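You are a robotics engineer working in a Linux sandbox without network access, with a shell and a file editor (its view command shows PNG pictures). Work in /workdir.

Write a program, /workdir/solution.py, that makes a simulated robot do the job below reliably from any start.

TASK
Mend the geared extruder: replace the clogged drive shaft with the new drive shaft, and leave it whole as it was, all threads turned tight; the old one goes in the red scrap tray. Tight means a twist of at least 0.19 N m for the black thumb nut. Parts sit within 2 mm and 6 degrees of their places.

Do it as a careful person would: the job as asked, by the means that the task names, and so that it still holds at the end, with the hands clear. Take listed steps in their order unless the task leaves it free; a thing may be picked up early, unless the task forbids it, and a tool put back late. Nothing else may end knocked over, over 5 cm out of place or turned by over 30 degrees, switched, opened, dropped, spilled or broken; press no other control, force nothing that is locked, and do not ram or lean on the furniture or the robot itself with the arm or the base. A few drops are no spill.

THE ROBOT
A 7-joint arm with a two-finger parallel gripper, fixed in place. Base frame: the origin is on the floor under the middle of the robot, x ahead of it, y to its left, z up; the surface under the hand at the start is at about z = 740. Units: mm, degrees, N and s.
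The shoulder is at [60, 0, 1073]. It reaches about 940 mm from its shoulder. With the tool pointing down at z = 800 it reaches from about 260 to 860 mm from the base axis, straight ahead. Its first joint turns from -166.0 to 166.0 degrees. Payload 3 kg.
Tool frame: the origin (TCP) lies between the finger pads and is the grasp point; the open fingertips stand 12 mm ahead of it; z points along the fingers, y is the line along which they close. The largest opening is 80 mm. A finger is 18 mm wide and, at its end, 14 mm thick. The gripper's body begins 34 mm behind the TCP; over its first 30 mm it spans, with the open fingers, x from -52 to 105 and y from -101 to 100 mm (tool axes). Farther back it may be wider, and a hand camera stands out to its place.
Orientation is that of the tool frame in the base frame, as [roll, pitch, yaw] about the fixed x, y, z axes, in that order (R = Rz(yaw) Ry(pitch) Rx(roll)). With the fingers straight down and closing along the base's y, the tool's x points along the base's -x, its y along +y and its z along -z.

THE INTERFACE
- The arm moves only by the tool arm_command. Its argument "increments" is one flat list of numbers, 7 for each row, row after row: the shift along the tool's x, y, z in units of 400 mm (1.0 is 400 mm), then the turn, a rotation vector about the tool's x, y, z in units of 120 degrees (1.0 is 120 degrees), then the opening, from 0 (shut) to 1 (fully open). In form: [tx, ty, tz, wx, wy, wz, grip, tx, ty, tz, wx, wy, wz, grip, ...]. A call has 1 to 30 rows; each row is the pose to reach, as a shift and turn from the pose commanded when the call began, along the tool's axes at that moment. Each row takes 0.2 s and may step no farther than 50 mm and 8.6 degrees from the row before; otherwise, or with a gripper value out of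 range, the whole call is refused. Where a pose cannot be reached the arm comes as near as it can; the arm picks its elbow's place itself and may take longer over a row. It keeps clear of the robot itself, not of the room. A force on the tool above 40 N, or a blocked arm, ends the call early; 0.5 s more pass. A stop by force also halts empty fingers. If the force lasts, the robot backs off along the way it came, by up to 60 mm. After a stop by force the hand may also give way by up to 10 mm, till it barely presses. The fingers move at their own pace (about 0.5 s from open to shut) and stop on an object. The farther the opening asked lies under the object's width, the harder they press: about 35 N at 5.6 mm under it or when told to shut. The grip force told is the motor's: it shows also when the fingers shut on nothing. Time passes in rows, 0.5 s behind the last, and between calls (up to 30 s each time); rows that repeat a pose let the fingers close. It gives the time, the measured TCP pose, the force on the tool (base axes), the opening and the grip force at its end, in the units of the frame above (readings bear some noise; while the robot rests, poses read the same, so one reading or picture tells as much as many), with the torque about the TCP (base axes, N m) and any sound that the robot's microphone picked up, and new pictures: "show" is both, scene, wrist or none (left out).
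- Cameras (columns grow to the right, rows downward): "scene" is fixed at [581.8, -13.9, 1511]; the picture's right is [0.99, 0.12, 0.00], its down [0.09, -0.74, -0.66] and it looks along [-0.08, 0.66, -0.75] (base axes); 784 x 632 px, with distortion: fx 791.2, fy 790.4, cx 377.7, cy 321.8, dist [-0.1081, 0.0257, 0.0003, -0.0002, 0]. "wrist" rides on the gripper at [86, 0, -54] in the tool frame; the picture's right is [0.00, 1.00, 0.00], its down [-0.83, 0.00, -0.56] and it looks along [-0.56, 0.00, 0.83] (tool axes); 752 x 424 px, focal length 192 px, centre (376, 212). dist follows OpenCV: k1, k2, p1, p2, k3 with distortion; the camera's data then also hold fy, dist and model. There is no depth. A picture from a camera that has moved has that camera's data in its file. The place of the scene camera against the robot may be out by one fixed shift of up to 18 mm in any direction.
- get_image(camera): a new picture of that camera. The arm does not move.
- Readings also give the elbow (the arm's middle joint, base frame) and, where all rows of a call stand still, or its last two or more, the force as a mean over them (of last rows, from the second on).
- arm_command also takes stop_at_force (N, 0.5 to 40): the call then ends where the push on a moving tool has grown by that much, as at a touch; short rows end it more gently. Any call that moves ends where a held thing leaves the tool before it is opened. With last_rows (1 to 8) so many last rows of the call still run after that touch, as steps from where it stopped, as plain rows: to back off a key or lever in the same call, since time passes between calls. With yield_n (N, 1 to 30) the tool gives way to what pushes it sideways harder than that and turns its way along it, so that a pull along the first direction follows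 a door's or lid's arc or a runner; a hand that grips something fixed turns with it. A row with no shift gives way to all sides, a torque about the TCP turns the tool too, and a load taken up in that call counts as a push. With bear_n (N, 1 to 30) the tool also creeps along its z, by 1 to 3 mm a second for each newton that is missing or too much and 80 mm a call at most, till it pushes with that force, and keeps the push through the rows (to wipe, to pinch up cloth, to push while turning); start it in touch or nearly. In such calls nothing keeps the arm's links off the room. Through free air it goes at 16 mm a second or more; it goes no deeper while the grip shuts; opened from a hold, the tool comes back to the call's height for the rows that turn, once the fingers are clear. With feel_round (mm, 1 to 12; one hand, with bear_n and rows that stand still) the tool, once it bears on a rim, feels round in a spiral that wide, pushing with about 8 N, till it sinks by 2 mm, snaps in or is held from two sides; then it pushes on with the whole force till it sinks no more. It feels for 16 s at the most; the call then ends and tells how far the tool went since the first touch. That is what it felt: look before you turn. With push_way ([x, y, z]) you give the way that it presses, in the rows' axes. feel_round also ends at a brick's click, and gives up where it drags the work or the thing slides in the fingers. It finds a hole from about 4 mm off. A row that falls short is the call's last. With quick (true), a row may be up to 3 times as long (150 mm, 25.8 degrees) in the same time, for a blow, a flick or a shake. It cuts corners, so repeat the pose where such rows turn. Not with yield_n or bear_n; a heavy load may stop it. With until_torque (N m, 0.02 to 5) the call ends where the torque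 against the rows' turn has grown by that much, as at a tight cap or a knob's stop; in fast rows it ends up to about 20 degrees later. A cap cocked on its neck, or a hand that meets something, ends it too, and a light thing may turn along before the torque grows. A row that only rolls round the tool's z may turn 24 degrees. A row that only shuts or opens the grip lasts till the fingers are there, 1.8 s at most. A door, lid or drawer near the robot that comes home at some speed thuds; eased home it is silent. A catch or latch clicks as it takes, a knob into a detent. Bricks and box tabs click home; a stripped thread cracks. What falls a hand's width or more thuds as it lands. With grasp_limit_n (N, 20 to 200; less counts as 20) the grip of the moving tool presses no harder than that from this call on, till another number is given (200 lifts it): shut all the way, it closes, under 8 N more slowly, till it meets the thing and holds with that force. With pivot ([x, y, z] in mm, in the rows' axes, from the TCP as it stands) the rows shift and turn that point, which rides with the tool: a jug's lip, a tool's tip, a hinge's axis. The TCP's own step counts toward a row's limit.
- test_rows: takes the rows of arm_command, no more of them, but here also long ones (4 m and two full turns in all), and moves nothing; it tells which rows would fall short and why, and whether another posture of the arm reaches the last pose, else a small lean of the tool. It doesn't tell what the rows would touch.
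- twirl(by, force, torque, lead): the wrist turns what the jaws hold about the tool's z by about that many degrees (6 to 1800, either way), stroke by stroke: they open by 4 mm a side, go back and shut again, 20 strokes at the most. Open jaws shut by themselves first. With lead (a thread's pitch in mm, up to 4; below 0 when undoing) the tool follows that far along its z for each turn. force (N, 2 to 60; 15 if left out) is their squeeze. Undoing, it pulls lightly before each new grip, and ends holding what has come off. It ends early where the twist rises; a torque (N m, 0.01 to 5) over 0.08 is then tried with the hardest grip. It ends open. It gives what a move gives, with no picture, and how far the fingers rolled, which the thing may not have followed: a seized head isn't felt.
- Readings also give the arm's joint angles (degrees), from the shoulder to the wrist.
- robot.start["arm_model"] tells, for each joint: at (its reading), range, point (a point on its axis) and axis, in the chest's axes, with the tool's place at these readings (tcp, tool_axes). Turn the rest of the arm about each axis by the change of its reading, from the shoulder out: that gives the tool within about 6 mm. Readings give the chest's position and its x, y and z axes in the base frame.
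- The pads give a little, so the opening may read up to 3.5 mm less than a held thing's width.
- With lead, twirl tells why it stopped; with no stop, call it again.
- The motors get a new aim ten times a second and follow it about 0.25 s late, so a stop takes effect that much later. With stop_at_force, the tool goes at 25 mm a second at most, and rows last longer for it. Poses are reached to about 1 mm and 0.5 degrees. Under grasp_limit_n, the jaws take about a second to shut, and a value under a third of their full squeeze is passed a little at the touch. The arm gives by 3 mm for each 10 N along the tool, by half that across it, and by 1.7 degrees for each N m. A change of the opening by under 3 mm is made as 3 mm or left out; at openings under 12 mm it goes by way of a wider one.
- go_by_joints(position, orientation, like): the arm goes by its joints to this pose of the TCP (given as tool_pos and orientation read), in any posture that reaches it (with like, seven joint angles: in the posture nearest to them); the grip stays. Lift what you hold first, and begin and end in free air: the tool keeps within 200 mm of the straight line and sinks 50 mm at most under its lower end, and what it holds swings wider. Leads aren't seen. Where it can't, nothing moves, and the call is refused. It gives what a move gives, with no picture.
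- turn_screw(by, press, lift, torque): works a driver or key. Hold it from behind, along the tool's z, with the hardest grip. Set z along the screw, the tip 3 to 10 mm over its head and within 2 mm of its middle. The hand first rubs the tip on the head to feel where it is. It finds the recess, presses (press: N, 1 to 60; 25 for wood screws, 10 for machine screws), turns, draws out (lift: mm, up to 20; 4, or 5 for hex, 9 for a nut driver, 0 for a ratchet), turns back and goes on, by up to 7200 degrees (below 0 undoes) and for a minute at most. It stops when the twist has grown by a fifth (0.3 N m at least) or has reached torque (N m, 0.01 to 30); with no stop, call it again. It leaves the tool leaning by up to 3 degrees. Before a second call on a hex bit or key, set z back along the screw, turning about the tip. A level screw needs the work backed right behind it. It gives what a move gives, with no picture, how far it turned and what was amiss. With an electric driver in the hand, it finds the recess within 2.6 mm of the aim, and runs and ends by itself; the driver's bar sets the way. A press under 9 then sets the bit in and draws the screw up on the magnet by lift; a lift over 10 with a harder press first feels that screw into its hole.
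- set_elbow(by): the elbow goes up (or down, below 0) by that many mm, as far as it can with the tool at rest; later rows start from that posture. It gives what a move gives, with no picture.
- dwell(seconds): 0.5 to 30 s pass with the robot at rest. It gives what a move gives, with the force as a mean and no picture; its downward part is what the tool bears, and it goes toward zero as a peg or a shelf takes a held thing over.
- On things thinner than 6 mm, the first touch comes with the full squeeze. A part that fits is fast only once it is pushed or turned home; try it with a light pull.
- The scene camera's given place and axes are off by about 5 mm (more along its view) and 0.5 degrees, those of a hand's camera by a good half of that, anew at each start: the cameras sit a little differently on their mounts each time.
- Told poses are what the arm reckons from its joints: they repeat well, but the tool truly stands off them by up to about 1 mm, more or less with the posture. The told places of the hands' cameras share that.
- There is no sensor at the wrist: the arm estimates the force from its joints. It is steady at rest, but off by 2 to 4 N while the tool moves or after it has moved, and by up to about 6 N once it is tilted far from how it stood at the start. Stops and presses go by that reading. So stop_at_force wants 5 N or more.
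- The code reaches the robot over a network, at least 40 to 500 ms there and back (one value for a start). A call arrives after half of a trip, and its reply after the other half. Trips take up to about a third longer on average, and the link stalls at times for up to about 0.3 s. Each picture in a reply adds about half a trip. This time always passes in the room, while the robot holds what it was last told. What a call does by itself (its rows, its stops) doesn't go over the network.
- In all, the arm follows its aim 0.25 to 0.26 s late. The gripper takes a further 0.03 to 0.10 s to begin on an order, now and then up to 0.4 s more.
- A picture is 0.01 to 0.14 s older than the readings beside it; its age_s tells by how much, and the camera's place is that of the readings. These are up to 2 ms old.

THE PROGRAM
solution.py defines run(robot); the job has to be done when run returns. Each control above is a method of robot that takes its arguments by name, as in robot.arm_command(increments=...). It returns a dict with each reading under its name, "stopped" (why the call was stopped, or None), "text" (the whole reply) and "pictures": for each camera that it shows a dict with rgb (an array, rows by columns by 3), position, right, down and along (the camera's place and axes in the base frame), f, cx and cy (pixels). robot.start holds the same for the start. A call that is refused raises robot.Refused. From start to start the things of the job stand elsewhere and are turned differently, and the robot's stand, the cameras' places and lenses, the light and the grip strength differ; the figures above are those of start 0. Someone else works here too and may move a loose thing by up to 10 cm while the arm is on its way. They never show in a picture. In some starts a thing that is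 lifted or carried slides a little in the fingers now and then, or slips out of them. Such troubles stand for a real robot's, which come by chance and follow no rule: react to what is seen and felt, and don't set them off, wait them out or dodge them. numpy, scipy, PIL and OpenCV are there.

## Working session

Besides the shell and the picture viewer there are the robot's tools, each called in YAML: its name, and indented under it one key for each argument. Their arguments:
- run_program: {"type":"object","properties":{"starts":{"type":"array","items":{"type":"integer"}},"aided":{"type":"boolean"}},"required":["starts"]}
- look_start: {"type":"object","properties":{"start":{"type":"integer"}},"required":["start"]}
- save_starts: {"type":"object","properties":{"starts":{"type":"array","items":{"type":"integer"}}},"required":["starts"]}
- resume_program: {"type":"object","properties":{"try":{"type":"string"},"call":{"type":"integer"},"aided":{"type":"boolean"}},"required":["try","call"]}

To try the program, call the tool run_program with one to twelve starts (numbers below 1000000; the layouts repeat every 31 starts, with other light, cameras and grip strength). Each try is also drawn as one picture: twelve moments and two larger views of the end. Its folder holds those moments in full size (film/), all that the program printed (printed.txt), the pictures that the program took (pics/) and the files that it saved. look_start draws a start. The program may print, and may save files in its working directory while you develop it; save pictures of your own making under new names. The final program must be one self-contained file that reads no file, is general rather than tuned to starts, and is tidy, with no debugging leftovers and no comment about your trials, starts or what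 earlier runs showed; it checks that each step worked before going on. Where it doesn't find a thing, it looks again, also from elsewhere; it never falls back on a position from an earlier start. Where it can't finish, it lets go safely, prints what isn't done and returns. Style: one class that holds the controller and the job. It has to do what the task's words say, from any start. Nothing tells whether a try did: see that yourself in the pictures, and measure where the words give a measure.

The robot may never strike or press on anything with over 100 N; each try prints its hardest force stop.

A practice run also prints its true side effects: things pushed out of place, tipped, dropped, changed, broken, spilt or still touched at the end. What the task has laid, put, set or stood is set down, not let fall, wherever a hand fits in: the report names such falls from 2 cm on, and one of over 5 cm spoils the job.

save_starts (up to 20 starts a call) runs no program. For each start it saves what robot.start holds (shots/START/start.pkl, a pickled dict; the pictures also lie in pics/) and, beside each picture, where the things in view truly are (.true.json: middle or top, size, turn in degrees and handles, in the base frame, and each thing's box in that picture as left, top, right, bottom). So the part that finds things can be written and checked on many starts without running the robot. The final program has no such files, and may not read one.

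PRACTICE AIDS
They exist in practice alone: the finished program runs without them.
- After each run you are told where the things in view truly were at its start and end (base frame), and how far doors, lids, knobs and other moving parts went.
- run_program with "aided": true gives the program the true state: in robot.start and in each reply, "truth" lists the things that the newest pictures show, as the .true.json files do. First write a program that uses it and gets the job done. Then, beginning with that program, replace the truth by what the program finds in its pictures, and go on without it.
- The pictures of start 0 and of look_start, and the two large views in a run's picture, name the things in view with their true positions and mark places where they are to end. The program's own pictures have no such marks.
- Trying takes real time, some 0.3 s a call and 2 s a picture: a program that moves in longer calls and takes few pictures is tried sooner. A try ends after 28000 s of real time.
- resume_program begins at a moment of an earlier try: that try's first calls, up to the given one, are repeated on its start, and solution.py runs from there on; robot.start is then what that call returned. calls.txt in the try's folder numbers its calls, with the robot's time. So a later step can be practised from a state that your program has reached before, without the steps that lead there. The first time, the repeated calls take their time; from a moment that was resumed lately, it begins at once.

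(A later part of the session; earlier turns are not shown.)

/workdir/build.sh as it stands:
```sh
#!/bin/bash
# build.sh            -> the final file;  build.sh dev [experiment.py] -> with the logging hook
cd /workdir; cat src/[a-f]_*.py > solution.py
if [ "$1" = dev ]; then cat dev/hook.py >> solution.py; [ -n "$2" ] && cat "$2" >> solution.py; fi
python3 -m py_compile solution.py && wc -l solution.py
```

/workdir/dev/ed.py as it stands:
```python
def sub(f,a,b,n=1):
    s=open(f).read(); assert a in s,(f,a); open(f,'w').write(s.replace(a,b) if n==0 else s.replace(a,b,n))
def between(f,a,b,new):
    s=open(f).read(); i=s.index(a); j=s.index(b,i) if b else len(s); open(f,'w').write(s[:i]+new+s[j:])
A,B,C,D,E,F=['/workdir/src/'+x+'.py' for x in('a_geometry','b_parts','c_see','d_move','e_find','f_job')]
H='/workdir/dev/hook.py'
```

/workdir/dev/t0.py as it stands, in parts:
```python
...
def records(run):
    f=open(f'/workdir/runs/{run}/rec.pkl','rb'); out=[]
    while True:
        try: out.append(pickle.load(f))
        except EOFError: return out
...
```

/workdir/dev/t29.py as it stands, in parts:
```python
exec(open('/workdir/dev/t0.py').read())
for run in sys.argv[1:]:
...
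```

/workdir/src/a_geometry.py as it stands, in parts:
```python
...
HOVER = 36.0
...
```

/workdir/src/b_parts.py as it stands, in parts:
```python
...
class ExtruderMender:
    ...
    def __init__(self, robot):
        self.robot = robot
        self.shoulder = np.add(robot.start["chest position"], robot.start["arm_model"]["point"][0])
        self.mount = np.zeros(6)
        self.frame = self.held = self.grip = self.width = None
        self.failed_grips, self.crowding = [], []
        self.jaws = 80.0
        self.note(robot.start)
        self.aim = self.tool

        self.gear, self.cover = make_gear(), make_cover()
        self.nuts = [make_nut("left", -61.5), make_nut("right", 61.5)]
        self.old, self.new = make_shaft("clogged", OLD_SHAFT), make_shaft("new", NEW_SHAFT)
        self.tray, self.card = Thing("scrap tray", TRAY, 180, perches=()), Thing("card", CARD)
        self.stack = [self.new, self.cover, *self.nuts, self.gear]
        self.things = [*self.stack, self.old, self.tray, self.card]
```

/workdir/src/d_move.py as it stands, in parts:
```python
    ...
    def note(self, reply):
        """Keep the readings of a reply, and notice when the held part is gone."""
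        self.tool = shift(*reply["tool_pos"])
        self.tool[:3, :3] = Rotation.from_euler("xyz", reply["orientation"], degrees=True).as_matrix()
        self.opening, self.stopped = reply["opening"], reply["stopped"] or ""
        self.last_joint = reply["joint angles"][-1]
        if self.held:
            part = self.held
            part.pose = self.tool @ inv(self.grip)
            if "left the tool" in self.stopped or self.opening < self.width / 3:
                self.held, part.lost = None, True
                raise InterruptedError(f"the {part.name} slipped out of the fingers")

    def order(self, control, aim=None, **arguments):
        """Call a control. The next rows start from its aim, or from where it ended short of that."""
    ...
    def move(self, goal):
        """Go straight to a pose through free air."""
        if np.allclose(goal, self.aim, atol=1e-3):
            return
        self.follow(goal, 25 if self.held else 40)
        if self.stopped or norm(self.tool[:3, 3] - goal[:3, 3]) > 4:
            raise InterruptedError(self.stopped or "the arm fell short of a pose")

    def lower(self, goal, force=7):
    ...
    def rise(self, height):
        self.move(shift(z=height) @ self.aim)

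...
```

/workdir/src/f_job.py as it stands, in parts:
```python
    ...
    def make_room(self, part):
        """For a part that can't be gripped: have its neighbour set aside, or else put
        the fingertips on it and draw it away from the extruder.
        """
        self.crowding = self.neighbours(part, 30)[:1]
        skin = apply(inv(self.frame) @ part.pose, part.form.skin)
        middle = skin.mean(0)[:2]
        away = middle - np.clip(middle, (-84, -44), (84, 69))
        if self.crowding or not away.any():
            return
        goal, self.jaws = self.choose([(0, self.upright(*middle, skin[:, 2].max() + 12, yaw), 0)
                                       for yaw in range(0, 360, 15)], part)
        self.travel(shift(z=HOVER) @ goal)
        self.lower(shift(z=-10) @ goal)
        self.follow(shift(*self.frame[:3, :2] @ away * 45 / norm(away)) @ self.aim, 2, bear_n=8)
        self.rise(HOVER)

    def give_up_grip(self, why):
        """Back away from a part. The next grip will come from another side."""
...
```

run_program:
  starts: [35,36,39]
  aided: true

```text
start 35: the program ran to its end; ended at 615 s after 137 calls; force stops 0; side effects: none; picture: runs/048_start35/film.png
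truly, at the start (base frame, mm): idler bearing middle [578.0, 508.0, 775.0], turned -45.0 degrees; new drive shaft middle [445.0, 523.0, 775.0], turned 12.0 degrees; green bearing cover middle [594.0, 523.0, 791.0], turned -45.0 degrees; small white gear middle [623.0, 552.0, 807.0], turned 45.0 degrees; big white gear middle [594.0, 523.0, 808.0], turned -45.0 degrees; black thumb nut middle [550.0, 567.0, 803.0], turned -45.0 degrees; black thumb nut middle [638.0, 479.0, 803.0], turned -45.0 degrees; clogged drive shaft middle [594.0, 523.0, 790.0], turned -45.0 degrees; red scrap tray top [717.0, 428.0, 744.0], turned 153.0 degrees; brown pizza box right front ear middle [769.0, 85.0, 741.0], turned to -0.0 degrees (shut 90.0, open 0.0); brown pizza box inner wall middle [806.0, 198.0, 741.0], turned to 0.0 degrees (shut 90.0, open 0.0)
truly, at the end (base frame, mm): idler bearing middle [578.0, 508.0, 775.0], turned -45.0 degrees; new drive shaft middle [594.0, 523.0, 790.0], turned 15.0 degrees; green bearing cover middle [508.0, 431.0, 745.0], turned -48.0 degrees; small white gear middle [623.0, 552.0, 807.0], turned 45.0 degrees; big white gear middle [446.0, 376.0, 752.0], turned -45.0 degrees; black thumb nut middle [452.0, 557.0, 747.0], turned -120.0 degrees; black thumb nut middle [624.0, 378.0, 747.0], turned 171.0 degrees; clogged drive shaft middle [715.0, 423.0, 753.0], turned -27.0 degrees; red scrap tray top [717.0, 428.0, 744.0], turned 153.0 degrees; red scrap tray middle [717.0, 428.0, 754.0], turned 153.0 degrees; orange shaft holder middle [484.0, 654.0, 747.0], turned -45.0 degrees; leaflet middle [725.0, 739.0, 873.0], turned -54.0 degrees; narrow terminal block middle [363.0, 754.0, 754.0], turned -45.0 degrees; wide terminal block middle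 [339.0, 778.0, 754.0], turned -45.0 degrees; brown pizza box inner wall middle [806.0, 198.0, 741.0], turned to 0.0 degrees (shut 90.0, open 0.0); white thumb nut middle [417.0, 834.0, 747.0], turned -45.0 degrees
truly, parts that move: brown pizza box right front ear turns from 90 (shut) to 0 (open) degrees: -0 at the start, -0 to -0 on the way, -0 at the end; brown pizza box inner wall turns from 90 (shut) to 0 (open) degrees: 0 at the start, 0 to 0 on the way, 0 at the end; brown pizza box wall top turns from 90 (shut) to 0 (open) degrees: -0 at the start, -0 to -0 on the way, -0 at the end; brown pizza box left front ear turns from 90 (shut) to 0 (open) degrees: -0 at the start, -0 to -0 on the way, -0 at the end; brown pizza box front wall turns from 90 (shut) to 0 (open) degrees: -0 at the start, -0 to -0 on the way, -0 at the end
Mishap: the right thumb nut slipped out of the fingers.
Mishap: the left thumb nut slipped out of the fingers.
Mishap: the bearing cover slipped out of the fingers.
Mishap: the arm fell short of a pose.
Mishap: the arm fell short of a pose.
Mishap: the arm fell short of a pose.
Mishap: the arm fell short of a pose.
Mishap: the arm fell short of a pose.
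Mishap: the arm fell short of a pose.
Mishap: the arm fell short of a pose.
Giving up: too many mishaps with the bearing cover. Not done: find the bearing cover; fit the bearing cover; fit the left thumb nut; tighten the left thumb nut; fit the right thumb nut; tighten the right thumb nut; fit the big gear.
t 615.3 calls 137 cpu 65

start 36: the program ran to its end; ended at 1189 s after 273 calls; force stops 0; side effects: none; picture: runs/048_start36/film.png
truly, at the start (base frame, mm): idler bearing middle [50.0, 668.0, 775.0], turned 0.0 degrees; new drive shaft middle [174.0, 739.0, 775.0], turned 55.0 degrees; green bearing cover middle [50.0, 690.0, 791.0], turned 0.0 degrees; small white gear middle [50.0, 731.0, 807.0], turned 90.0 degrees; big white gear middle [50.0, 690.0, 808.0], turned 0.0 degrees; black thumb nut middle [-12.0, 690.0, 803.0], turned 0.0 degrees; black thumb nut middle [112.0, 690.0, 803.0], turned 0.0 degrees; clogged drive shaft middle [50.0, 690.0, 790.0], turned 0.0 degrees; red scrap tray top [255.0, 705.0, 744.0], turned 0.0 degrees; red scrap tray middle [255.0, 705.0, 754.0], turned 0.0 degrees; brown pizza box inner wall middle [430.0, 610.0, 741.0], turned to 0.0 degrees (shut 90.0, open 0.0); brown pizza box right front ear middle [484.0, 504.0, 741.0], turned to -0.0 degrees (shut 90.0, open 0.0); brown pizza box wall top middle [457.0, 610.0, 741.0], turned to -0.0 degrees (shut 90.0, open 0.0); brown pizza box front wall middle [485.0, 610.0, 741.0], turned to -0.0 degrees (shut 90.0, open 0.0)
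truly, at the end (base frame, mm): idler bearing middle [50.0, 668.0, 775.0], turned 0.0 degrees; new drive shaft middle [50.0, 690.0, 790.0], turned 57.0 degrees; green bearing cover middle [51.0, 690.0, 791.0], turned 0.0 degrees; small white gear middle [50.0, 731.0, 807.0], turned 90.0 degrees; big white gear middle [50.0, 690.0, 808.0], turned 0.0 degrees; black thumb nut middle [-12.0, 690.0, 803.0], turned 138.0 degrees; black thumb nut middle [112.0, 690.0, 803.0], turned 168.0 degrees; clogged drive shaft middle [254.0, 698.0, 753.0], turned -1.0 degrees; red scrap tray top [255.0, 705.0, 744.0], turned 0.0 degrees; orange shaft holder middle [-115.0, 702.0, 747.0], turned 0.0 degrees; red scrap tray middle [255.0, 705.0, 754.0], turned 0.0 degrees; leaflet middle [98.0, 957.0, 873.0], turned -2.0 degrees; narrow terminal block middle [-276.0, 690.0, 754.0], turned 0.0 degrees; wide terminal block middle [-310.0, 690.0, 754.0], turned 0.0 degrees; white thumb nut middle [-295.0, 785.0, 747.0], turned 0.0 degrees; white plug holder middle [-330.0, 690.0, 745.0], turned 0.0 degrees
truly, parts that move: brown pizza box inner wall turns from 90 (shut) to 0 (open) degrees: 0 at the start, 0 to 0 on the way, 0 at the end; brown pizza box right front ear turns from 90 (shut) to 0 (open) degrees: -0 at the start, -0 to -0 on the way, -0 at the end; brown pizza box wall top turns from 90 (shut) to 0 (open) degrees: -0 at the start, -0 to -0 on the way, -0 at the end; brown pizza box front wall turns from 90 (shut) to 0 (open) degrees: -0 at the start, -0 to -0 on the way, -0 at the end; brown pizza box left front ear turns from 90 (shut) to 0 (open) degrees: -0 at the start, -0 to -0 on the way, -0 at the end
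Mishap: the right thumb nut slipped out of the fingers.
Mishap: the left thumb nut slipped out of the fingers.
Mishap: the bearing cover slipped out of the fingers.
Mishap: no pose of the hand is both in reach and clear.
Mishap: the left thumb nut slipped out of the fingers.
The extruder is mended.
t 1188.5 calls 273 cpu 71

start 39: the program ran to its end; ended at 1332 s after 337 calls; force stops 0; side effects: none; picture: runs/048_start39/film.png
truly, at the start (base frame, mm): idler bearing middle [100.0, 668.0, 775.0], turned 0.0 degrees; new drive shaft middle [177.0, 782.0, 775.0], turned -68.0 degrees; green bearing cover middle [100.0, 690.0, 791.0], turned 0.0 degrees; small white gear middle [100.0, 731.0, 807.0], turned 90.0 degrees; big white gear middle [100.0, 690.0, 808.0], turned 0.0 degrees; black thumb nut middle [38.0, 690.0, 803.0], turned 0.0 degrees; black thumb nut middle [162.0, 690.0, 803.0], turned 0.0 degrees; clogged drive shaft middle [100.0, 690.0, 790.0], turned 0.0 degrees; red scrap tray top [305.0, 705.0, 744.0], turned 0.0 degrees; orange shaft holder middle [-70.0, 705.0, 747.0], turned 0.0 degrees; narrow terminal block middle [-226.0, 690.0, 754.0], turned 0.0 degrees; wide terminal block middle [-260.0, 690.0, 754.0], turned 0.0 degrees
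truly, at the end (base frame, mm): idler bearing middle [100.0, 668.0, 775.0], turned 0.0 degrees; new drive shaft middle [100.0, 690.0, 790.0], turned -60.0 degrees; green bearing cover middle [100.0, 690.0, 791.0], turned 1.0 degrees; small white gear middle [100.0, 731.0, 807.0], turned 90.0 degrees; big white gear middle [100.0, 689.0, 808.0], turned 0.0 degrees; black thumb nut middle [38.0, 690.0, 803.0], turned 140.0 degrees; black thumb nut middle [162.0, 690.0, 803.0], turned 140.0 degrees; clogged drive shaft middle [305.0, 695.0, 753.0], turned 0.0 degrees; red scrap tray top [305.0, 705.0, 744.0], turned 0.0 degrees; orange shaft holder middle [-70.0, 705.0, 747.0], turned 0.0 degrees; leaflet middle [138.0, 949.0, 873.0], turned 10.0 degrees; red scrap tray middle [305.0, 705.0, 754.0], turned 0.0 degrees; narrow terminal block middle [-226.0, 690.0, 754.0], turned 0.0 degrees; wide terminal block middle [-260.0, 690.0, 754.0], turned 0.0 degrees; white thumb nut middle [-245.0, 785.0, 747.0], turned 0.0 degrees; white plug holder middle [-280.0, 690.0, 745.0], turned 0.0 degrees
truly, parts that move: brown pizza box inner wall turns from 90 (shut) to 0 (open) degrees: 0 at the start, 0 to 0 on the way, 0 at the end; brown pizza box wall top turns from 90 (shut) to 0 (open) degrees: -0 at the start, -0 to -0 on the way, -0 at the end; brown pizza box left front ear turns from 90 (shut) to 0 (open) degrees: -0 at the start, -0 to -0 on the way, -0 at the end; brown pizza box front wall turns from 90 (shut) to 0 (open) degrees: -0 at the start, -0 to -0 on the way, -0 at the end; brown pizza box right front ear turns from 90 (shut) to 0 (open) degrees: -0 at the start, -0 to -0 on the way, -0 at the end
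Mishap: the left thumb nut slipped out of the fingers.
Mishap: the bearing cover slipped out of the fingers.
Mishap: the bearing cover slipped out of the fingers.
Mishap: the right thumb nut slipped out of the fingers.
The extruder is mended.
t 1331.9 calls 337 cpu 117
```

```bash
cd /workdir; dev/lg 048_start35 | tail -42 | head -32; grep -n "make_room\|move>follow" runs/048_start35/log.txt | tail -12 | cut -c1-200; echo; dev/lg 048_start36 | grep -A14 "no pose"
```

```text
54 t414 pick>unscrew twirl [-61.8 0.2 78.7] q7 -192.6 F [-1.4, -2.7, 1.3] op 40.9 ['rolled: -900.0']
55 t444 pick>unscrew twirl [-61.2 0.2 84.7] q7 -193.4 F [-1.3, -2.3, -2.2] op 25.9 it has come off its thread and is still held ['rolled: -360.0']
57 t447 DROP left nut [-123. -75. 75.]
59 t452 SAY Mishap: the left nut slipped out of the fingers.
59 t452 STEP seek left nut
66 t463 SPOT left nut [0.73, 0.06, 0.02, 0.02, 0.01, 0.04, 0.03, 0.02, 0.02, 0.02] [-124.3 -77.1 0. ] yaw 45.0 lean 0.0 err [-0.5 -1. 0.3] true yaw -75 tilt 0
66 t463 CONFIRM new shaft [0.49, 0.49] [-105.4 -105.7 0. ] yaw 52.3 lean 0.0 err [-0.8 -0.6 -0.7] true yaw 57 tilt 0
66 t463 STEP park bearing cover
69 t470 CONFIRM bearing cover [0.68, 0.68, 0.67, 0.68] [ 0.2 0. 46. ] yaw 0.0 lean 0.0 err [-0.4 -0.3 -0.2] true yaw 0 tilt 0
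73 t479 DROP bearing cover [ -5. -27. 106.]
75 t482 SAY Mishap: the bearing cover slipped out of the fingers.
75 t482 STEP seek bearing cover
82 t496 SPOT bearing cover [0.58, 0.58, 0.57, 0.58, 0.32, 0.3, 0.33, 0.34, 0.01, 0.01] [ 4.7 -82.4 0. ] yaw 176.7 lean 0.0 err [-0.3 -0.7 -0.2] true yaw -3 tilt
82 t496 STEP scrap clogged shaft
85 t503 CONFIRM clogged shaft [0.5, 0.5] [-0. 0.4 16. ] yaw -2.4 lean 0.0 err [-0.7 0.1 0.3] true yaw 0 tilt 0
89 t510 test_rows every row is in reach
93 t515 CONFIRM scrap tray [0.5, 0.51, 0.41, 0.5] [153.7 23.3 0. ] yaw -161.8 lean 0.0 err [-1.1 3.1 12.8] true yaw -162 tilt 0
95 t516 GRIP clogged shaft [0.69, 0.67, 0.6, 0.62, 0.51] moved [-0.2 0.2 1.4] [-0.2 -1.4 0. ] err [-1. 1.3 -0.4] true yaw 18 tilt 35
98 t521 follow2>follow [153.4 24.6 53.4] q7 -42.9 F [-1.5, -1.6, 1.6] op 6.3 TOUCH 
107 t537 SPOT clogged shaft [0.31, 0.21, 0.25, 0.18, 0.19, 0.33, 0.16, 0.16, 0.07] [157.7 11.2 13.9] yaw -146.0 lean 90.9 err [-9.9 28.7 0.2] true yaw 18 tilt 9
107 t537 SPOT_FALLEN clogged shaft [0.44, 0.29, 0.46, 0.21, 0.19, 0.25, 0.3, 0.22, 0.41, 0.3, 0.22, 0.34] [145.8 47. 13.8] yaw -0.1 lean 89.6 err [-0.3 -1. 0.8]
107 t537 STEP fit_shaft new shaft
110 t558 CONFIRM new shaft [0.51, 0.51] [-105.7 -104.8 0. ] yaw 52.2 lean 0.0 err [-1.1 0.2 -0.7] true yaw 57 tilt 0
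116 t568 GRIP new shaft [0.49, 0.39, 0.38, 0.5, 0.49] moved [0. 0. 0.] [ 0. 0. -0.] err [-0.7 1.3 -0.6] true yaw 59 tilt 0
122 t575 CONFIRM new shaft [0.46, 0.46] [ 0.1 0.1 16. ] yaw 44.9 lean 0.0 err [-0.5 -0.3 0.3] true yaw 60 tilt 0
122 t575 STEP fit_cover bearing cover
125 t583 follow2>follow [ 5.2 -81.6 22.4] q7 7.6 F [-1.4, -2.3, 1.3] op 0.0 TOUCH 
128 t590 SAY Mishap: the arm fell short of a pose.
128 t590 STEP seek bearing cover
129 t592 SAY Mishap: the arm fell short of a pose.
129 t592 STEP seek bearing cover
130 t595 SAY Mishap: the arm fell short of a pose.
41:39 t252    move>follow2 arm_c [129.4 -90.5  93.1] q7 -25.9 F [-1.7, -2.5, 0.1] op 32.2  
62:58 t451    move>follow2 arm_c [-135.8  -91.6   90.3] q7 -75.6 F [-1.1, -1.9, -0.1] op 31.5  
81:74 t481    move>follow2 arm_c [ 16.1 -92.8 121.9] q7 60.5 F [0.1, -2.2, 0.6] op 36.8  

133 t615 SAY Mishap: no pose of the hand is both in reach and clear.
133 t615 STEP seek bearing cover
140 t628 SPOT bearing cover [0.62, 0.33, 0.29, 0.25, 0.26, 0.63, 0.62, 0.17, 0.01, 0.01] [ -0.5 -107.2 0. ] yaw 179.1 lean 0.0 err [-1.2 0. -0.2] true yaw -1 ti
140 t628 STEP fit_cover bearing cover
143 t639 CONFIRM bearing cover [0.65, 0.65, 0.65, 0.65] [ -0.2 -107.7 0. ] yaw -0.9 lean 0.0 err [-0.9 -0.5 -0.2] true yaw -1 tilt 0
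149 t650 GRIP bearing cover [0.5, 0.5, 0.47, 0.22, 0.47] moved [0. 0.4 0. ] [-0.1 -0.6 -0. ] err [-1. 0.4 -0.5] true yaw -1 tilt 0
152 t657 follow2>follow [36.8 -1. 58.5] q7 93.4 F [-2.1, 1.2, 2.1] op 31.7 TOUCH 
155 t660 CONFIRM bearing cover [0.65, 0.65, 0.65, 0.65] [ 0.2 -0.7 46. ] yaw -0.3 lean 0.0 err [-1.5 -0.5 -0.2] true yaw 0 tilt 0
155 t660 STEP fit_nut left nut
159 t667 CONFIRM left nut [0.58, 0.58, 0.59, 0.57] [-139.4 -105. 0. ] yaw 5.8 lean 0.0 err [-1.1 0.2 0.3] true yaw -174 tilt 0
163 t676 DROP left nut [-114. -70. 77.]
165 t679 SAY Mishap: the left nut slipped out of the fingers.
165 t679 STEP seek left nut
172 t692 SPOT left nut [0.67, 0.01, 0.05, 0.59, 0.05, 0.02, 0.01, 0.02, 0.02, 0.02] [-146.3 -34.1 0. ] yaw 7.3 lean 0.0 err [-1. 0.2 0.3] true yaw 158 tilt 0
172 t692 STEP fit_nut left nut
```

```bash
cd /workdir; python3 - <<'EOF'
exec(open('/workdir/dev/t0.py').read())
R=records('048_start35')
for i in range(123,133):
    k,kw,o=R[i]; print(i,k,o['text'][:900].replace('\n',' | ') if i in(126,127,128,129) else (o['tool_pos'],o['joint angles'],o['stopped']))
EOF
grep -A8 "^125 " runs/048_start35/log.txt | cut -c1-220
```

```text
123 arm_command ([538.3, 461.6, 842.3], [31.7, 38.0, 13.6, 100.1, -12.2, 43.5, 6.5], None)
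124 arm_command ([538.5, 462.1, 797.0], [32.6, 43.0, 12.5, 98.9, -13.4, 39.7, 7.2], None)
125 arm_command ([539.2, 461.9, 762.2], [33.3, 47.2, 11.5, 97.4, -14.2, 37.0, 7.6], "stopped in row 15: the force on the tool changed by as much as was asked; the commanded pose now lies on the row's line, as far along as the tool got")
126 arm_command time_s: 588.5 | tool_pos: [509.4, 433.6, 762.3] | orientation: [-180.0, 0.2, -134.9] | contact_force: [0.3, 1.1, 8.3] | wrist_torque: [0.05, 0.04, 0.12] | opening: 0.0 | gripper_force: 28.7 | joint angles: [32.3, 41.8, 11.4, 108.1, -14.7, 31.3, 8.5] | elbow: [280.0, 159.2, 1255.1] | joints allow a turn about the tool's z of: [150.0, -240.0] | chest position: [-0.2, -0.1, 1073.0] | chest axes: [[1.0, 0.0, 0.0001], [0.0, 1.0, 0.0001], [-0.0001, -0.0001, 1.0]]
127 arm_command time_s: 589.5 | tool_pos: [507.6, 431.5, 762.1] | orientation: [-180.0, 0.1, -134.9] | contact_force: [-1.0, 1.5, 9.7] | wrist_torque: [-0.01, 0.08, 0.3] | opening: 0.0 | gripper_force: 28.2 | joint angles: [32.3, 41.5, 11.4, 108.7, -14.7, 31.1, 8.5] | elbow: [280.1, 158.0, 1256.1] | joints allow a turn about the tool's z of: [150.0, -240.0] | chest position: [-0.3, -0.1, 1073.0] | chest axes: [[1.0, 0.0, 0.0002], [0.0, 1.0, 0.0001], [-0.0002, -0.0001, 1.0]]
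128 arm_command time_s: 590.5 | tool_pos: [505.9, 429.5, 793.1] | orientation: [-179.9, -0.1, -135.0] | contact_force: [-1.1, -1.0, 0.6] | wrist_torque: [0.05, -0.04, 0.12] | opening: 0.0 | gripper_force: 28.3 | joint angles: [31.4, 37.3, 12.5, 110.4, -13.8, 33.7, 8.0] | elbow: [268.9, 149.0, 1275.0] | joints allow a turn about the tool's z of: [150.0, -240.0] | chest position: [-0.1, 0.0, 1073.0] | chest axes: [[1.0, 0.0, 0.0], [0.0, 1.0, 0.0], [0.0, 0.0, 1.0]]
129 arm_command time_s: 591.8 | tool_pos: [506.0, 429.6, 864.9] | orientation: [-179.9, 0.0, -135.0] | contact_force: [-0.5, -1.8, -0.2] | wrist_torque: [0.06, -0.25, 0.12] | opening: 59.8 | gripper_force: 0.2 | joint angles: [29.7, 28.9, 14.8, 111.8, -11.1, 40.6, 6.2] | elbow: [242.9, 129.0, 1310.9] | joints allow a turn about the tool's z of: [150.0, -240.0] | chest position: [-0.1, 0.0, 1073.0] | chest axes: [[1.0, 0.0, 0.0], [0.0, 1.0, 0.0], [0.0, 0.0, 1.0]]
130 arm_command ([537.7, 461.0, 865.5], [20.4, 37.9, 26.6, 100.1, -22.1, 47.1, -57.6], None)
125 t583    follow2>follow arm_c [  5.2 -81.6  22.4] q7 7.6 F [-1.4, -2.3, 1.3] op 0.0 TOUCH 
126 t588    follow2>follow arm_c [   4.1 -122.7   22.5] q7 8.5 F [0.3, 1.1, 8.3] op 0.0  
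127 t590    follow2>follow arm_c [   4.3 -125.4   22.3] q7 8.5 F [-1.0, 1.5, 9.7] op 0.0  
128 t590    follow2>follow arm_c [   4.5 -128.1   53.3] q7 8.0 F [-1.1, -1.0, 0.6] op 0.0  
128 t590 SAY Mishap: the arm fell short of a pose.
128 t590 STEP seek bearing cover
129 t592    follow2>follow arm_c [   4.5 -127.9  125.1] q7 6.2 F [-0.5, -1.8, -0.2] op 59.8  
129 t592 SAY Mishap: the arm fell short of a pose.
129 t592 STEP seek bearing coverTraceback (most recent call last):
  File "<stdin>", line 4, in <module>
KeyError: 'tool_pos'
```

```bash
cd /workdir/dev; python3 - <<'EOF'
from ed import *
sub(F,'''2, bear_n=8)
        self.rise(HOVER)
''','''2, bear_n=8)
        self.order("dwell", seconds=0.5)
        self.rise(HOVER)
''')
sub(D,'''> 4:
            raise InterruptedError(self.stopped or''','''> 4:
            self.aim = self.tool
            raise InterruptedError(self.stopped or''')
EOF
cd ..; (cat dev/drop.py; echo "DROP.names=['nut','gear','cover']; DROP.most=3; DROP.chance=.7; DROP.span=(40,150)") > /tmp/x.py; ./build.sh dev /tmp/x.py
```

```text
1360 solution.py
```

run_program:
  starts: [35,40,41,42]
  aided: true

```text
start 35: the program ran to its end; ended at 1799 s after 406 calls; force stops 1, the hardest at 40 N; side effects: none; picture: runs/049_start35/film.png
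truly, at the start (base frame, mm): idler bearing middle [578.0, 508.0, 775.0], turned -45.0 degrees; new drive shaft middle [445.0, 523.0, 775.0], turned 12.0 degrees; green bearing cover middle [594.0, 523.0, 791.0], turned -45.0 degrees; small white gear middle [623.0, 552.0, 807.0], turned 45.0 degrees; big white gear middle [594.0, 523.0, 808.0], turned -45.0 degrees; black thumb nut middle [550.0, 567.0, 803.0], turned -45.0 degrees; black thumb nut middle [638.0, 479.0, 803.0], turned -45.0 degrees; clogged drive shaft middle [594.0, 523.0, 790.0], turned -45.0 degrees; red scrap tray top [717.0, 428.0, 744.0], turned 153.0 degrees; brown pizza box right front ear middle [769.0, 85.0, 741.0], turned to -0.0 degrees (shut 90.0, open 0.0); brown pizza box inner wall middle [806.0, 198.0, 741.0], turned to 0.0 degrees (shut 90.0, open 0.0)
truly, at the end (base frame, mm): idler bearing middle [578.0, 508.0, 775.0], turned -45.0 degrees; new drive shaft middle [594.0, 524.0, 790.0], turned 9.0 degrees; green bearing cover middle [594.0, 524.0, 791.0], turned -45.0 degrees; small white gear middle [623.0, 552.0, 807.0], turned 45.0 degrees; big white gear middle [594.0, 524.0, 808.0], turned -45.0 degrees; black thumb nut middle [550.0, 567.0, 803.0], turned -80.0 degrees; black thumb nut middle [638.0, 479.0, 803.0], turned 107.0 degrees; clogged drive shaft middle [736.0, 411.0, 753.0], turned -11.0 degrees; red scrap tray top [747.0, 420.0, 744.0], turned 170.0 degrees; orange shaft holder middle [484.0, 654.0, 747.0], turned -45.0 degrees; red scrap tray middle [747.0, 420.0, 754.0], turned 170.0 degrees; leaflet middle [725.0, 739.0, 873.0], turned -54.0 degrees; narrow terminal block middle [363.0, 754.0, 754.0], turned -45.0 degrees; wide terminal block middle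 [339.0, 778.0, 754.0], turned -45.0 degrees; white thumb nut middle [417.0, 834.0, 747.0], turned -45.0 degrees; white plug holder middle [325.0, 792.0, 745.0], turned -45.0 degrees
truly, parts that move: brown pizza box right front ear turns from 90 (shut) to 0 (open) degrees: -0 at the start, -0 to -0 on the way, -0 at the end; brown pizza box inner wall turns from 90 (shut) to 0 (open) degrees: 0 at the start, 0 to 0 on the way, 0 at the end; brown pizza box wall top turns from 90 (shut) to 0 (open) degrees: -0 at the start, -0 to -0 on the way, -0 at the end; brown pizza box left front ear turns from 90 (shut) to 0 (open) degrees: -0 at the start, -0 to -0 on the way, -0 at the end; brown pizza box front wall turns from 90 (shut) to 0 (open) degrees: -0 at the start, -0 to -0 on the way, -0 at the end; brown pizza box left side turns from 90 (shut) to 0 (open) degrees: 0 at the start, 0 to 0 on the way, 0 at the end
Mishap: the new drive shaft isn't where it was last seen.
Mishap: the right thumb nut slipped out of the fingers.
Mishap: the left thumb nut slipped out of the fingers.
Mishap: the bearing cover slipped out of the fingers.
Mishap: no pose of the hand is both in reach and clear.
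Mishap: no pose of the hand is both in reach and clear.
Mishap: the arm fell short of a pose.
Mishap: the arm fell short of a pose.
The extruder is mended.
t 1798.7 calls 406 cpu 557

start 40: the program ran to its end; ended at 2551 s after 811 calls; force stops 0; side effects: none; picture: runs/049_start40/film.png
truly, at the start (base frame, mm): idler bearing middle [100.0, 668.0, 775.0], turned 0.0 degrees; new drive shaft middle [-118.0, 764.0, 775.0], turned -94.0 degrees; green bearing cover middle [100.0, 690.0, 791.0], turned 0.0 degrees; small white gear middle [100.0, 731.0, 807.0], turned 90.0 degrees; big white gear middle [100.0, 690.0, 808.0], turned 0.0 degrees; black thumb nut middle [38.0, 690.0, 803.0], turned 0.0 degrees; black thumb nut middle [162.0, 690.0, 803.0], turned 0.0 degrees; clogged drive shaft middle [100.0, 690.0, 790.0], turned 0.0 degrees; red scrap tray top [305.0, 705.0, 744.0], turned 0.0 degrees; narrow terminal block middle [-226.0, 690.0, 754.0], turned 0.0 degrees; wide terminal block middle [-260.0, 690.0, 754.0], turned 0.0 degrees; blue fuse middle [-298.0, 690.0, 753.0], turned 0.0 degrees; white plug holder middle [-280.0, 690.0, 745.0], turned 0.0 degrees; red fuse middle [-334.0, 690.0, 753.0], turned 0.0 degrees
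truly, at the end (base frame, mm): idler bearing middle [100.0, 668.0, 775.0], turned 0.0 degrees; new drive shaft middle [-118.0, 764.0, 775.0], turned -94.0 degrees; green bearing cover middle [100.0, 690.0, 791.0], turned 0.0 degrees; small white gear middle [100.0, 731.0, 807.0], turned 90.0 degrees; big white gear middle [93.0, 444.0, 752.0], turned 151.0 degrees; black thumb nut middle [38.0, 690.0, 803.0], turned 0.0 degrees; black thumb nut middle [162.0, 690.0, 803.0], turned 0.0 degrees; clogged drive shaft middle [100.0, 690.0, 790.0], turned 0.0 degrees; red scrap tray top [305.0, 705.0, 744.0], turned 0.0 degrees; orange shaft holder middle [-70.0, 705.0, 747.0], turned 0.0 degrees; red scrap tray middle [305.0, 705.0, 754.0], turned 0.0 degrees; narrow terminal block middle [-226.0, 690.0, 754.0], turned 0.0 degrees; brown pizza box inner wall middle [480.0, 610.0, 741.0], turned to 0.0 degrees (shut 90.0, open 0.0)
truly, parts that move: brown pizza box inner wall turns from 90 (shut) to 0 (open) degrees: 0 at the start, 0 to 0 on the way, 0 at the end; brown pizza box wall top turns from 90 (shut) to 0 (open) degrees: -0 at the start, -0 to -0 on the way, -0 at the end; brown pizza box right front ear turns from 90 (shut) to 0 (open) degrees: -0 at the start, -0 to -0 on the way, -0 at the end; brown pizza box front wall turns from 90 (shut) to 0 (open) degrees: -0 at the start, -0 to -0 on the way, -0 at the end; brown pizza box left front ear turns from 90 (shut) to 0 (open) degrees: -0 at the start, -0 to -0 on the way, -0 at the end
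Mishap: the big gear slipped out of the fingers.
Mishap: no pose of the hand is both in reach and clear.
Mishap: the big gear slipped out of the fingers.
Mishap: the fingers met something over the big gear.
Mishap: the arm fell short of a pose.
Mishap: the arm fell short of a pose.
Mishap: the big gear slipped out of the fingers.
Giving up: the steps get no further. Not done: find the big gear; set aside the big gear; take off the right thumb nut; take off the left thumb nut; take off the bearing cover; scrap the clogged drive shaft; fit the new drive shaft; fit the bearing cover; fit the left thumb nut; tighten the left thumb nut; fit the right thumb nut; tighten the right thumb nut; fit the big gear.
t 2550.6 calls 811 cpu 4746

start 41: the program ran to its end; ended at 1461 s after 307 calls; force stops 0; side effects: none; picture: runs/049_start41/film.png
truly, at the start (base frame, mm): idler bearing middle [508.0, 578.0, 775.0], turned -45.0 degrees; new drive shaft middle [361.0, 603.0, 775.0], turned -103.0 degrees; green bearing cover middle [523.0, 594.0, 791.0], turned -45.0 degrees; small white gear middle [552.0, 623.0, 807.0], turned 45.0 degrees; big white gear middle [523.0, 594.0, 808.0], turned -45.0 degrees; black thumb nut middle [479.0, 638.0, 803.0], turned -45.0 degrees; black thumb nut middle [567.0, 550.0, 803.0], turned -45.0 degrees; clogged drive shaft middle [523.0, 594.0, 790.0], turned -45.0 degrees; red scrap tray top [679.0, 460.0, 744.0], turned -45.0 degrees
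truly, at the end (base frame, mm): idler bearing middle [508.0, 578.0, 775.0], turned -45.0 degrees; new drive shaft middle [523.0, 594.0, 790.0], turned -104.0 degrees; green bearing cover middle [524.0, 595.0, 791.0], turned -45.0 degrees; small white gear middle [552.0, 623.0, 807.0], turned 45.0 degrees; big white gear middle [524.0, 594.0, 808.0], turned -45.0 degrees; black thumb nut middle [479.0, 638.0, 803.0], turned 155.0 degrees; black thumb nut middle [567.0, 550.0, 803.0], turned -84.0 degrees; clogged drive shaft middle [674.0, 455.0, 753.0], turned -45.0 degrees; red scrap tray top [679.0, 460.0, 744.0], turned -45.0 degrees; orange shaft holder middle [414.0, 725.0, 747.0], turned -45.0 degrees; leaflet middle [717.0, 760.0, 873.0], turned -39.0 degrees; red scrap tray middle [679.0, 460.0, 754.0], turned -45.0 degrees; narrow terminal block middle [293.0, 824.0, 754.0], turned -45.0 degrees; wide terminal block middle [269.0, 849.0, 754.0], turned -45.0 degrees; white thumb nut middle [346.0, 905.0, 747.0], turned -45.0 degrees; white plug holder middle [255.0, 863.0, 745.0], turned -45.0 degrees
truly, parts that move: brown pizza box inner wall turns from 90 (shut) to 0 (open) degrees: 0 at the start, 0 to 0 on the way, 0 at the end; brown pizza box wall top turns from 90 (shut) to 0 (open) degrees: -0 at the start, -0 to -0 on the way, -0 at the end; brown pizza box right front ear turns from 90 (shut) to 0 (open) degrees: -0 at the start, -0 to -0 on the way, -0 at the end; brown pizza box left front ear turns from 90 (shut) to 0 (open) degrees: -0 at the start, -0 to -0 on the way, -0 at the end; brown pizza box front wall turns from 90 (shut) to 0 (open) degrees: -0 at the start, -0 to -0 on the way, -0 at the end
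Mishap: the big gear slipped out of the fingers.
Mishap: the right thumb nut isn't where it was last seen.
Mishap: the right thumb nut slipped out of the fingers.
Mishap: the left thumb nut slipped out of the fingers.
Mishap: the left thumb nut isn't where it was last seen.
The extruder is mended.
t 1461.3 calls 307 cpu 208

start 42: the program ran to its end; ended at 1268 s after 294 calls; force stops 0; side effects: none; picture: runs/049_start42/film.png
truly, at the start (base frame, mm): idler bearing middle [0.0, 668.0, 775.0], turned 0.0 degrees; new drive shaft middle [26.0, 523.0, 775.0], turned 92.0 degrees; green bearing cover middle [0.0, 690.0, 791.0], turned 0.0 degrees; small white gear middle [0.0, 731.0, 807.0], turned 90.0 degrees; big white gear middle [0.0, 690.0, 808.0], turned 0.0 degrees; black thumb nut middle [-62.0, 690.0, 803.0], turned 0.0 degrees; black thumb nut middle [62.0, 690.0, 803.0], turned 0.0 degrees; clogged drive shaft middle [0.0, 690.0, 790.0], turned 0.0 degrees; red scrap tray top [205.0, 705.0, 744.0], turned 0.0 degrees
truly, at the end (base frame, mm): idler bearing middle [0.0, 668.0, 775.0], turned 0.0 degrees; new drive shaft middle [0.0, 690.0, 790.0], turned 71.0 degrees; green bearing cover middle [0.0, 691.0, 791.0], turned 0.0 degrees; small white gear middle [0.0, 731.0, 807.0], turned 90.0 degrees; big white gear middle [0.0, 690.0, 808.0], turned 1.0 degrees; black thumb nut middle [-62.0, 690.0, 803.0], turned -128.0 degrees; black thumb nut middle [62.0, 690.0, 803.0], turned 171.0 degrees; clogged drive shaft middle [205.0, 705.0, 753.0], turned 0.0 degrees; red scrap tray top [205.0, 705.0, 744.0], turned 0.0 degrees; orange shaft holder middle [-170.0, 705.0, 747.0], turned 0.0 degrees; red scrap tray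 middle [205.0, 705.0, 754.0], turned 0.0 degrees; leaflet middle [-94.0, 975.0, 873.0], turned 5.0 degrees; narrow terminal block middle [-326.0, 690.0, 754.0], turned 0.0 degrees; wide terminal block middle [-360.0, 690.0, 754.0], turned 0.0 degrees; white thumb nut middle [-345.0, 785.0, 747.0], turned 0.0 degrees; white plug holder middle [-380.0, 690.0, 745.0], turned 0.0 degrees
truly, parts that move: brown pizza box inner wall turns from 90 (shut) to 0 (open) degrees: 0 at the start, 0 to 0 on the way, 0 at the end; brown pizza box wall top turns from 90 (shut) to 0 (open) degrees: -0 at the start, -0 to -0 on the way, -0 at the end; brown pizza box left front ear turns from 90 (shut) to 0 (open) degrees: -0 at the start, -0 to -0 on the way, -0 at the end; brown pizza box front wall turns from 90 (shut) to 0 (open) degrees: -0 at the start, -0 to -0 on the way, -0 at the end; brown pizza box left side turns from 90 (shut) to 0 (open) degrees: 0 at the start, 0 to 0 on the way, 0 at the end; brown pizza box right front ear turns from 90 (shut) to 0 (open) degrees: -0 at the start, -0 to -0 on the way, -0 at the end
Mishap: the big gear slipped out of the fingers.
Mishap: the big gear slipped out of the fingers.
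Mishap: the left thumb nut slipped out of the fingers.
The extruder is mended.
t 1268.3 calls 294 cpu 304
```

```bash
cd /workdir; dev/lg 049_start40 230 | sed -n 8,75p
```

```text
31 t54 FRAME [100.26 690.31 740. ] -0.11 [ 2.24 0.55 0.51 0.09 -0.18 0.44] CARD [-10.9 191.8 0. ] yaw -4.8 lean 0.0
31 t54 STEP park big gear
34 t73 CONFIRM big gear [0.59, 0.59, 0.59, 0.59] [-0.1 -0. 56. ] yaw 0.0 lean 0.0 err [0.1 0.3 0.5] true yaw 0 tilt 0
38 t81 DROP big gear [ -0. -47. 96.]
40 t84 SAY Mishap: the big gear slipped out of the fingers.
40 t84 STEP seek big gear
47 t95 SPOT big gear [0.13, 0.13, 0.12, 0.12, 0.13, 0.13, 0.13, 0.14, 0.09, 0.07, 0.06, 0.06] [-162.8 12.3 0. ] yaw 52.1 lean 0.0 err [-160.7 129.6 0.5] true yaw -2 tilt 180
47 t95 SPOT_FALLEN big gear [0.49, 0.69, 0.49, 0.31, 0.49, 0.31, 0.31, 0.17, 0.49, 0.49, 0.68, 0.69] [ -1.7 -116.9 24.4] yaw -121.5 lean 179.7 err [ 0.3 0.5 -0.1] true yaw -2 tilt 180
47 t95 STEP park big gear
48 t95 test_rows every row is in reach
51 t128 CONFIRM big gear [0.4, 0.39, 0.4, 0.39] [ -2.1 -118. 24.3] yaw -1.4 lean 179.8 err [-0.1 -0.6 -0.2] true yaw -2 tilt 180
55 t134 test_rows every row is in reach
58 t140 GRIP big gear [0.26, 0.16, 0.0, 0.32, 0.13] moved [-0.1 0.1 0.3] [-0.1 1.9 1.6] err [ 0.1 -1.2 0.7] true yaw -24 tilt 98
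61 t144 follow2>follow [ 0.3 -210.7 35.6] q7 11.9 F [0.2, 0.8, 3.8] op 64.4 TOUCH 
63 t146 STEP seek big gear
70 t160 SPOT big gear [0.11, 0.0, 0.17, 0.18, 0.1, 0.1, 0.18, 0.18, 0.1, 0.11, 0.05, 0.06] [ 32. -45.5 0. ] yaw 59.8 lean 0.0 err [ 38.8 200.8 -4.5] true yaw -5 tilt 146
70 t160 SPOT_FALLEN big gear [0.45, 0.45, 0.6, 0.6, 0.45, 0.61, 0.31, 0.16, 0.57, 0.45, 0.45, 0.17] [ -1.9 -249.3 26.6] yaw -128.7 lean 146.0 err [-0.9 0.9 -0.8] true yaw -5 tilt 146
70 t160 STEP park big gear
76 t203 reach_for>make_room dwell [ -7.8 -291.1 12.5] q7 10.1 F [-0.2, -1.1, 5.0] op 0.0 
77 t204 SAY Mishap: no pose of the hand is both in reach and clear.
77 t204 STEP seek big gear
84 t216 SPOT big gear [0.17, 0.16, 0.16, 0.17, 0.17, 0.17, 0.16, 0.16, 0.08, 0.08, 0.06, 0.06] [ 60. -41.4 0. ] yaw 100.9 lean 0.0 err [ 74.8 204.9 -3.5] true yaw -12 tilt 146
84 t216 SPOT_FALLEN big gear [0.66, 0.65, 0.47, 0.65, 0.58, 0.47, 0.47, 0.65, 0.47, 0.47, 0.47, 0.58] [ -14.9 -251.7 26.2] yaw -140.0 lean 146.5 err [-0.2 1.5 -0.2] true yaw -12 tilt 146
84 t216 STEP park big gear
88 t254 CONFIRM big gear [0.27, 0.27, 0.28, 0.26] [ -14.9 -253.4 26.3] yaw -9.3 lean 146.0 err [-0.1 -0.1 -0.1] true yaw -12 tilt 146
92 t261 test_rows every row is in reach
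93 t262 DROP big gear [ -14. -250. 71.]
95 t266 SAY Mishap: the big gear slipped out of the fingers.
95 t266 STEP seek big gear
102 t278 SPOT big gear [0.17, 0.17, 0.17, 0.18, 0.17, 0.17, 0.17, 0.18, 0.09, 0.07, 0.07, 0.07] [ 54.7 -40.3 0. ] yaw 32.2 lean 0.0 err [ 63.5 194. 0.5] true yaw -40 tilt 180
102 t278 SPOT_FALLEN big gear [0.49, 0.49, 0.67, 0.49, 0.49, 0.68, 0.48, 0.67, 0.31, 0.67, 0.67, 0.67] [ -9.2 -233.9 24.4] yaw 80.4 lean 179.6 err [-0.4 0.6 -0. ] true yaw -40 tilt 180
102 t278 STEP park big gear
103 t278 test_rows every row is in reach
106 t312 CONFIRM big gear [0.35, 0.35, 0.35, 0.35] [ -9.2 -234.3 24.1] yaw -39.6 lean 179.8 err [-0.4 0. -0.4] true yaw -40 tilt 180
110 t317 test_rows every row is in reach
113 t322 GRIP big gear [0.09, 0.03, 0.19, 0.08, 0.27] moved [-4. 0. -7.2] [ 0. 7.8 -0.2] err [1.5 6.8 2.9] true yaw -18 tilt 97
116 t327 follow2>follow [ -2.1 -215.7 36.4] q7 5.8 F [-1.5, 1.0, 3.9] op 64.4 TOUCH 
118 t329 STEP seek big gear
125 t343 SPOT big gear [0.29, 0.17, 0.17, 0.16, 0.16, 0.16, 0.09, 0.18, 0.09, 0.09, 0.06, 0.07] [36.8 27.9 0. ] yaw 18.0 lean 0.0 err [ 47.6 283.2 0.5] true yaw -48 tilt 180
125 t343 SPOT_FALLEN big gear [0.5, 0.5, 0.73, 0.73, 0.5, 0.5, 0.5, 0.73, 0.73, 0.5, 0.73, 0.5] [ -11. -254.5 24.5] yaw -47.6 lean 179.8 err [-0.3 0.9 0. ] true yaw -48 tilt 180
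125 t343 STEP park big gear
126 t343 test_rows every row is in reach
129 t376 CONFIRM big gear [0.36, 0.36, 0.36, 0.36] [ -10.9 -255.9 24.2] yaw -47.6 lean 179.9 err [-0.1 -0.6 -0.3] true yaw -48 tilt 180
133 t382 SAY Mishap: the fingers met something over the big gear.
133 t382 STEP seek big gear
140 t394 SPOT big gear [0.17, 0.16, 0.17, 0.19, 0.17, 0.16, 0.16, 0.16, 0.08, 0.09, 0.08, 0.07] [ 72.9 -40.2 0. ] yaw 26.7 lean 0.0 err [ 83.7 215.1 0.5] true yaw -48 tilt 180
140 t394 SPOT_FALLEN big gear [0.49, 0.5, 0.69, 0.69, 0.49, 0.69, 0.5, 0.61, 0.49, 0.5, 0.69, 0.49] [ -11.3 -254.7 24.6] yaw -167.7 lean 179.7 err [-0.6 0.7 0.1] true yaw -48 tilt 180
140 t394 STEP park big gear
141 t394 test_rows every row is in reach
143 t431 SAY Mishap: the arm fell short of a pose.
143 t431 STEP seek big gear
150 t445 SPOT big gear [0.17, 0.18, 0.18, 0.17, 0.16, 0.18, 0.17, 0.16, 0.07, 0.09, 0.07, 0.06] [-60.3 -41.1 0. ] yaw 18.9 lean 0.0 err [-49.5 214.3 0.5] true yaw -48 tilt 180
150 t445 SPOT_FALLEN big gear [0.5, 0.5, 0.7, 0.7, 0.5, 0.7, 0.5, 0.5, 0.62, 0.5, 0.5, 0.5] [ -11.2 -254.4 24.2] yaw -47.6 lean 179.6 err [-0.4 1. -0.3] true yaw -48 tilt 180
150 t445 STEP park big gear
151 t445 test_rows every row is in reach
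153 t479 SAY Mishap: the arm fell short of a pose.
153 t479 STEP seek big gear
160 t493 SPOT big gear [0.19, 0.17, 0.16, 0.19, 0.17, 0.17, 0.19, 0.17, 0.08, 0.09, 0.07, 0.06] [ 60.2 -40.1 0. ] yaw 92.2 lean 0.0 err [ 71. 215.2 0.5] true yaw -48 tilt 180
160 t493 SPOT_FALLEN big gear [0.5, 0.5, 0.7, 0.7, 0.5, 0.5, 0.7, 0.5, 0.62, 0.5, 0.5, 0.7] [ -11.2 -254.6 24.3] yaw -167.6 lean 179.8 err [-0.4 0.8 -0.2] true yaw -48 tilt 180
160 t493 STEP park big gear
161 t493 test_rows every row is in reach
164 t530 CONFIRM big gear [0.35, 0.36, 0.36, 0.36] [ -12.5 -255.9 23.9] yaw -47.6 lean 179.8 err [-1.7 -0.6 -0.6] true yaw -48 tilt 180
168 t536 test_rows every row is in reach
171 t541 GRIP big gear [0.27, 0.35, 0.24, 0.23, 0.12] moved [ 1. -0. 2.1] [-0. 3.9 0.2] err [-1.8 -3.2 1.7] true yaw -22 tilt 98
174 t546 follow2>follow [ -0.4 -209.8 36.2] q7 47.1 F [-2.2, 0.8, 5.4] op 64.4 TOUCH 
176 t548 STEP seek big gear
183 t562 SPOT big gear [0.19, 0.18, 0.18, 0.18, 0.16, 0.16, 0.08, 0.18, 0.08, 0.08, 0.07, 0.06] [-60.7 -40.2 0. ] yaw 87.9 lean 0.0 err [-46.9 205.1 0.5] true yaw -22 tilt 180
183 t562 SPOT_FALLEN big gear [0.51, 0.72, 0.72, 0.5, 0.51, 0.51, 0.51, 0.72, 0.51, 0.51, 0.73, 0.72] [ -14.7 -244.8 24. ] yaw -22.4 lean 179.7 err [-1. 0.6 -0.5] true yaw -22 tilt 180
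```

```bash
cd /workdir; dev/lg 049_start35 200 | grep -B9 -A7 "fell short" | head -70; grep -n "40 N\|above\|force on" runs/049_start35/log.txt | head
```

```text
249 t1131 SPOT left nut [0.04, 0.05, 0.04, 0.03, 0.03, 0.05, 0.03, 0.04, 0.01, 0.01] [165.5 17.3 0. ] yaw 69.6 lean 0.0 err [55.9 43.6 -6.5] true yaw -79 tilt 90
249 t1131 SPOT_FALLEN left nut [0.22, 0.23, 0.08, 0.28, 0.28, 0.06, 0.05, 0.19, 0.07, 0.11, 0.12, 0.09] [157.6 78.1 31.9] yaw 105.3 lean 152.9 err [ 49.8 101.5 11.3] true yaw -79 tilt 90
255 t1174 SPOT left nut [0.03, 0.03, 0.04, 0.04, 0.03, 0.03, 0.03, 0.03, 0.02, 0.02] [-86.2 157.5 0. ] yaw 44.9 lean 0.0 err [258.3 62.7 0.5] true yaw 0 tilt 0
255 t1174 SPOT_FALLEN left nut [0.06, 0.18, 0.18, 0.13, 0.27, 0.16, 0.28, 0.14, 0.18, 0.21, 0.24, 0.12] [-25.9 36.5 46.2] yaw -10.4 lean 150.2 err [-139.2 63.5 25.7] true yaw -79 tilt 90
261 t1214 SPOT left nut [0.04, 0.05, 0.17, 0.02, 0.03, 0.04, 0.03, 0.03, 0.0, 0.0] [104.1 -28.1 0. ] yaw 69.6 lean 0.0 err [-5.5 -1.8 -6.5] true yaw -79 tilt 90
261 t1214 SPOT_FALLEN left nut [0.13, 0.11, 0.48, 0.07, 0.22, 0.08, 0.27, 0.19, 0.21, 0.2, 0.12, 0.12] [116.8 -25.1 15. ] yaw -49.5 lean 91.8 err [-0.2 -0.1 0.8] true yaw -79 tilt 90
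261 t1214 STEP park left nut
264 t1249 follow2>follow [110.6 -26.1 52.6] q7 2.8 F [-0.4, -1.9, 0.4] op 0.0 TOUCH 
267 t1257 reach_for>make_room dwell [155.5 -24.7 22. ] q7 -1.1 F [-2.4, -0.3, 7.6] op 0.0 
268 t1258 SAY Mishap: the arm fell short of a pose.
268 t1258 STEP seek left nut
275 t1270 SPOT left nut [0.64, 0.04, 0.08, 0.03, 0.04, 0.05, 0.03, 0.03, 0.02, 0.01] [106.3 -29.7 0. ] yaw 58.5 lean 0.0 err [-0.5 -0.6 0.5] true yaw -2 tilt 0
275 t1270 STEP fit_nut left nut
278 t1280 follow2>follow [106.9 -30. 27.1] q7 -10.8 F [0.4, -2.2, 1.1] op 0.0 TOUCH 
281 t1287 reach_for>make_room dwell [149.8 -28.3 26.9] q7 -15.1 F [-3.1, 0.6, 8.1] op 0.0 
282 t1288 SAY Mishap: the arm fell short of a pose.
282 t1288 STEP seek left nut
289 t1300 SPOT left nut [0.61, 0.05, 0.02, 0.04, 0.03, 0.03, 0.04, 0.03, 0.02, 0.01] [149. -28.3 0. ] yaw 59.0 lean 0.0 err [-0.9 0.1 0.5] true yaw -2 tilt 0
289 t1300 STEP fit_nut left nut
292 t1307 CONFIRM left nut [0.33, 0.36, 0.33, 0.24] [149.1 -28.4 0. ] yaw 85.2 lean 0.0 err [-0.8 -0.1 0.5] true yaw -2 tilt 0
299 t1318 GRIP left nut [0.37, 0.33, 0.33, 0.24, 0.26] moved [-0.1 0. 0.1] [-0. -0.1 -3. ] err [-1. -0.9 -0.1] true yaw 65 tilt 0
302 t1323 follow2>follow [-62.1 -1. 79.1] q7 27.5 F [0.1, -0.7, -0.9] op 25.5 TOUCH 
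305 t1325 CONFIRM left nut [0.59, 0.59, 0.57, 0.56] [-62.3 -0.7 62. ] yaw 151.4 lean 0.0 err [-0.7 -1.1 0.5] true yaw 62 tilt 0
227:216 t958    follow2>follow arm_c [130.6 -54.5  12.5] q7 -2.1 F [-1.2, -2.4, 0.9] op 0.0 stopped in row 13: the force on the tool passed its limit at 
```

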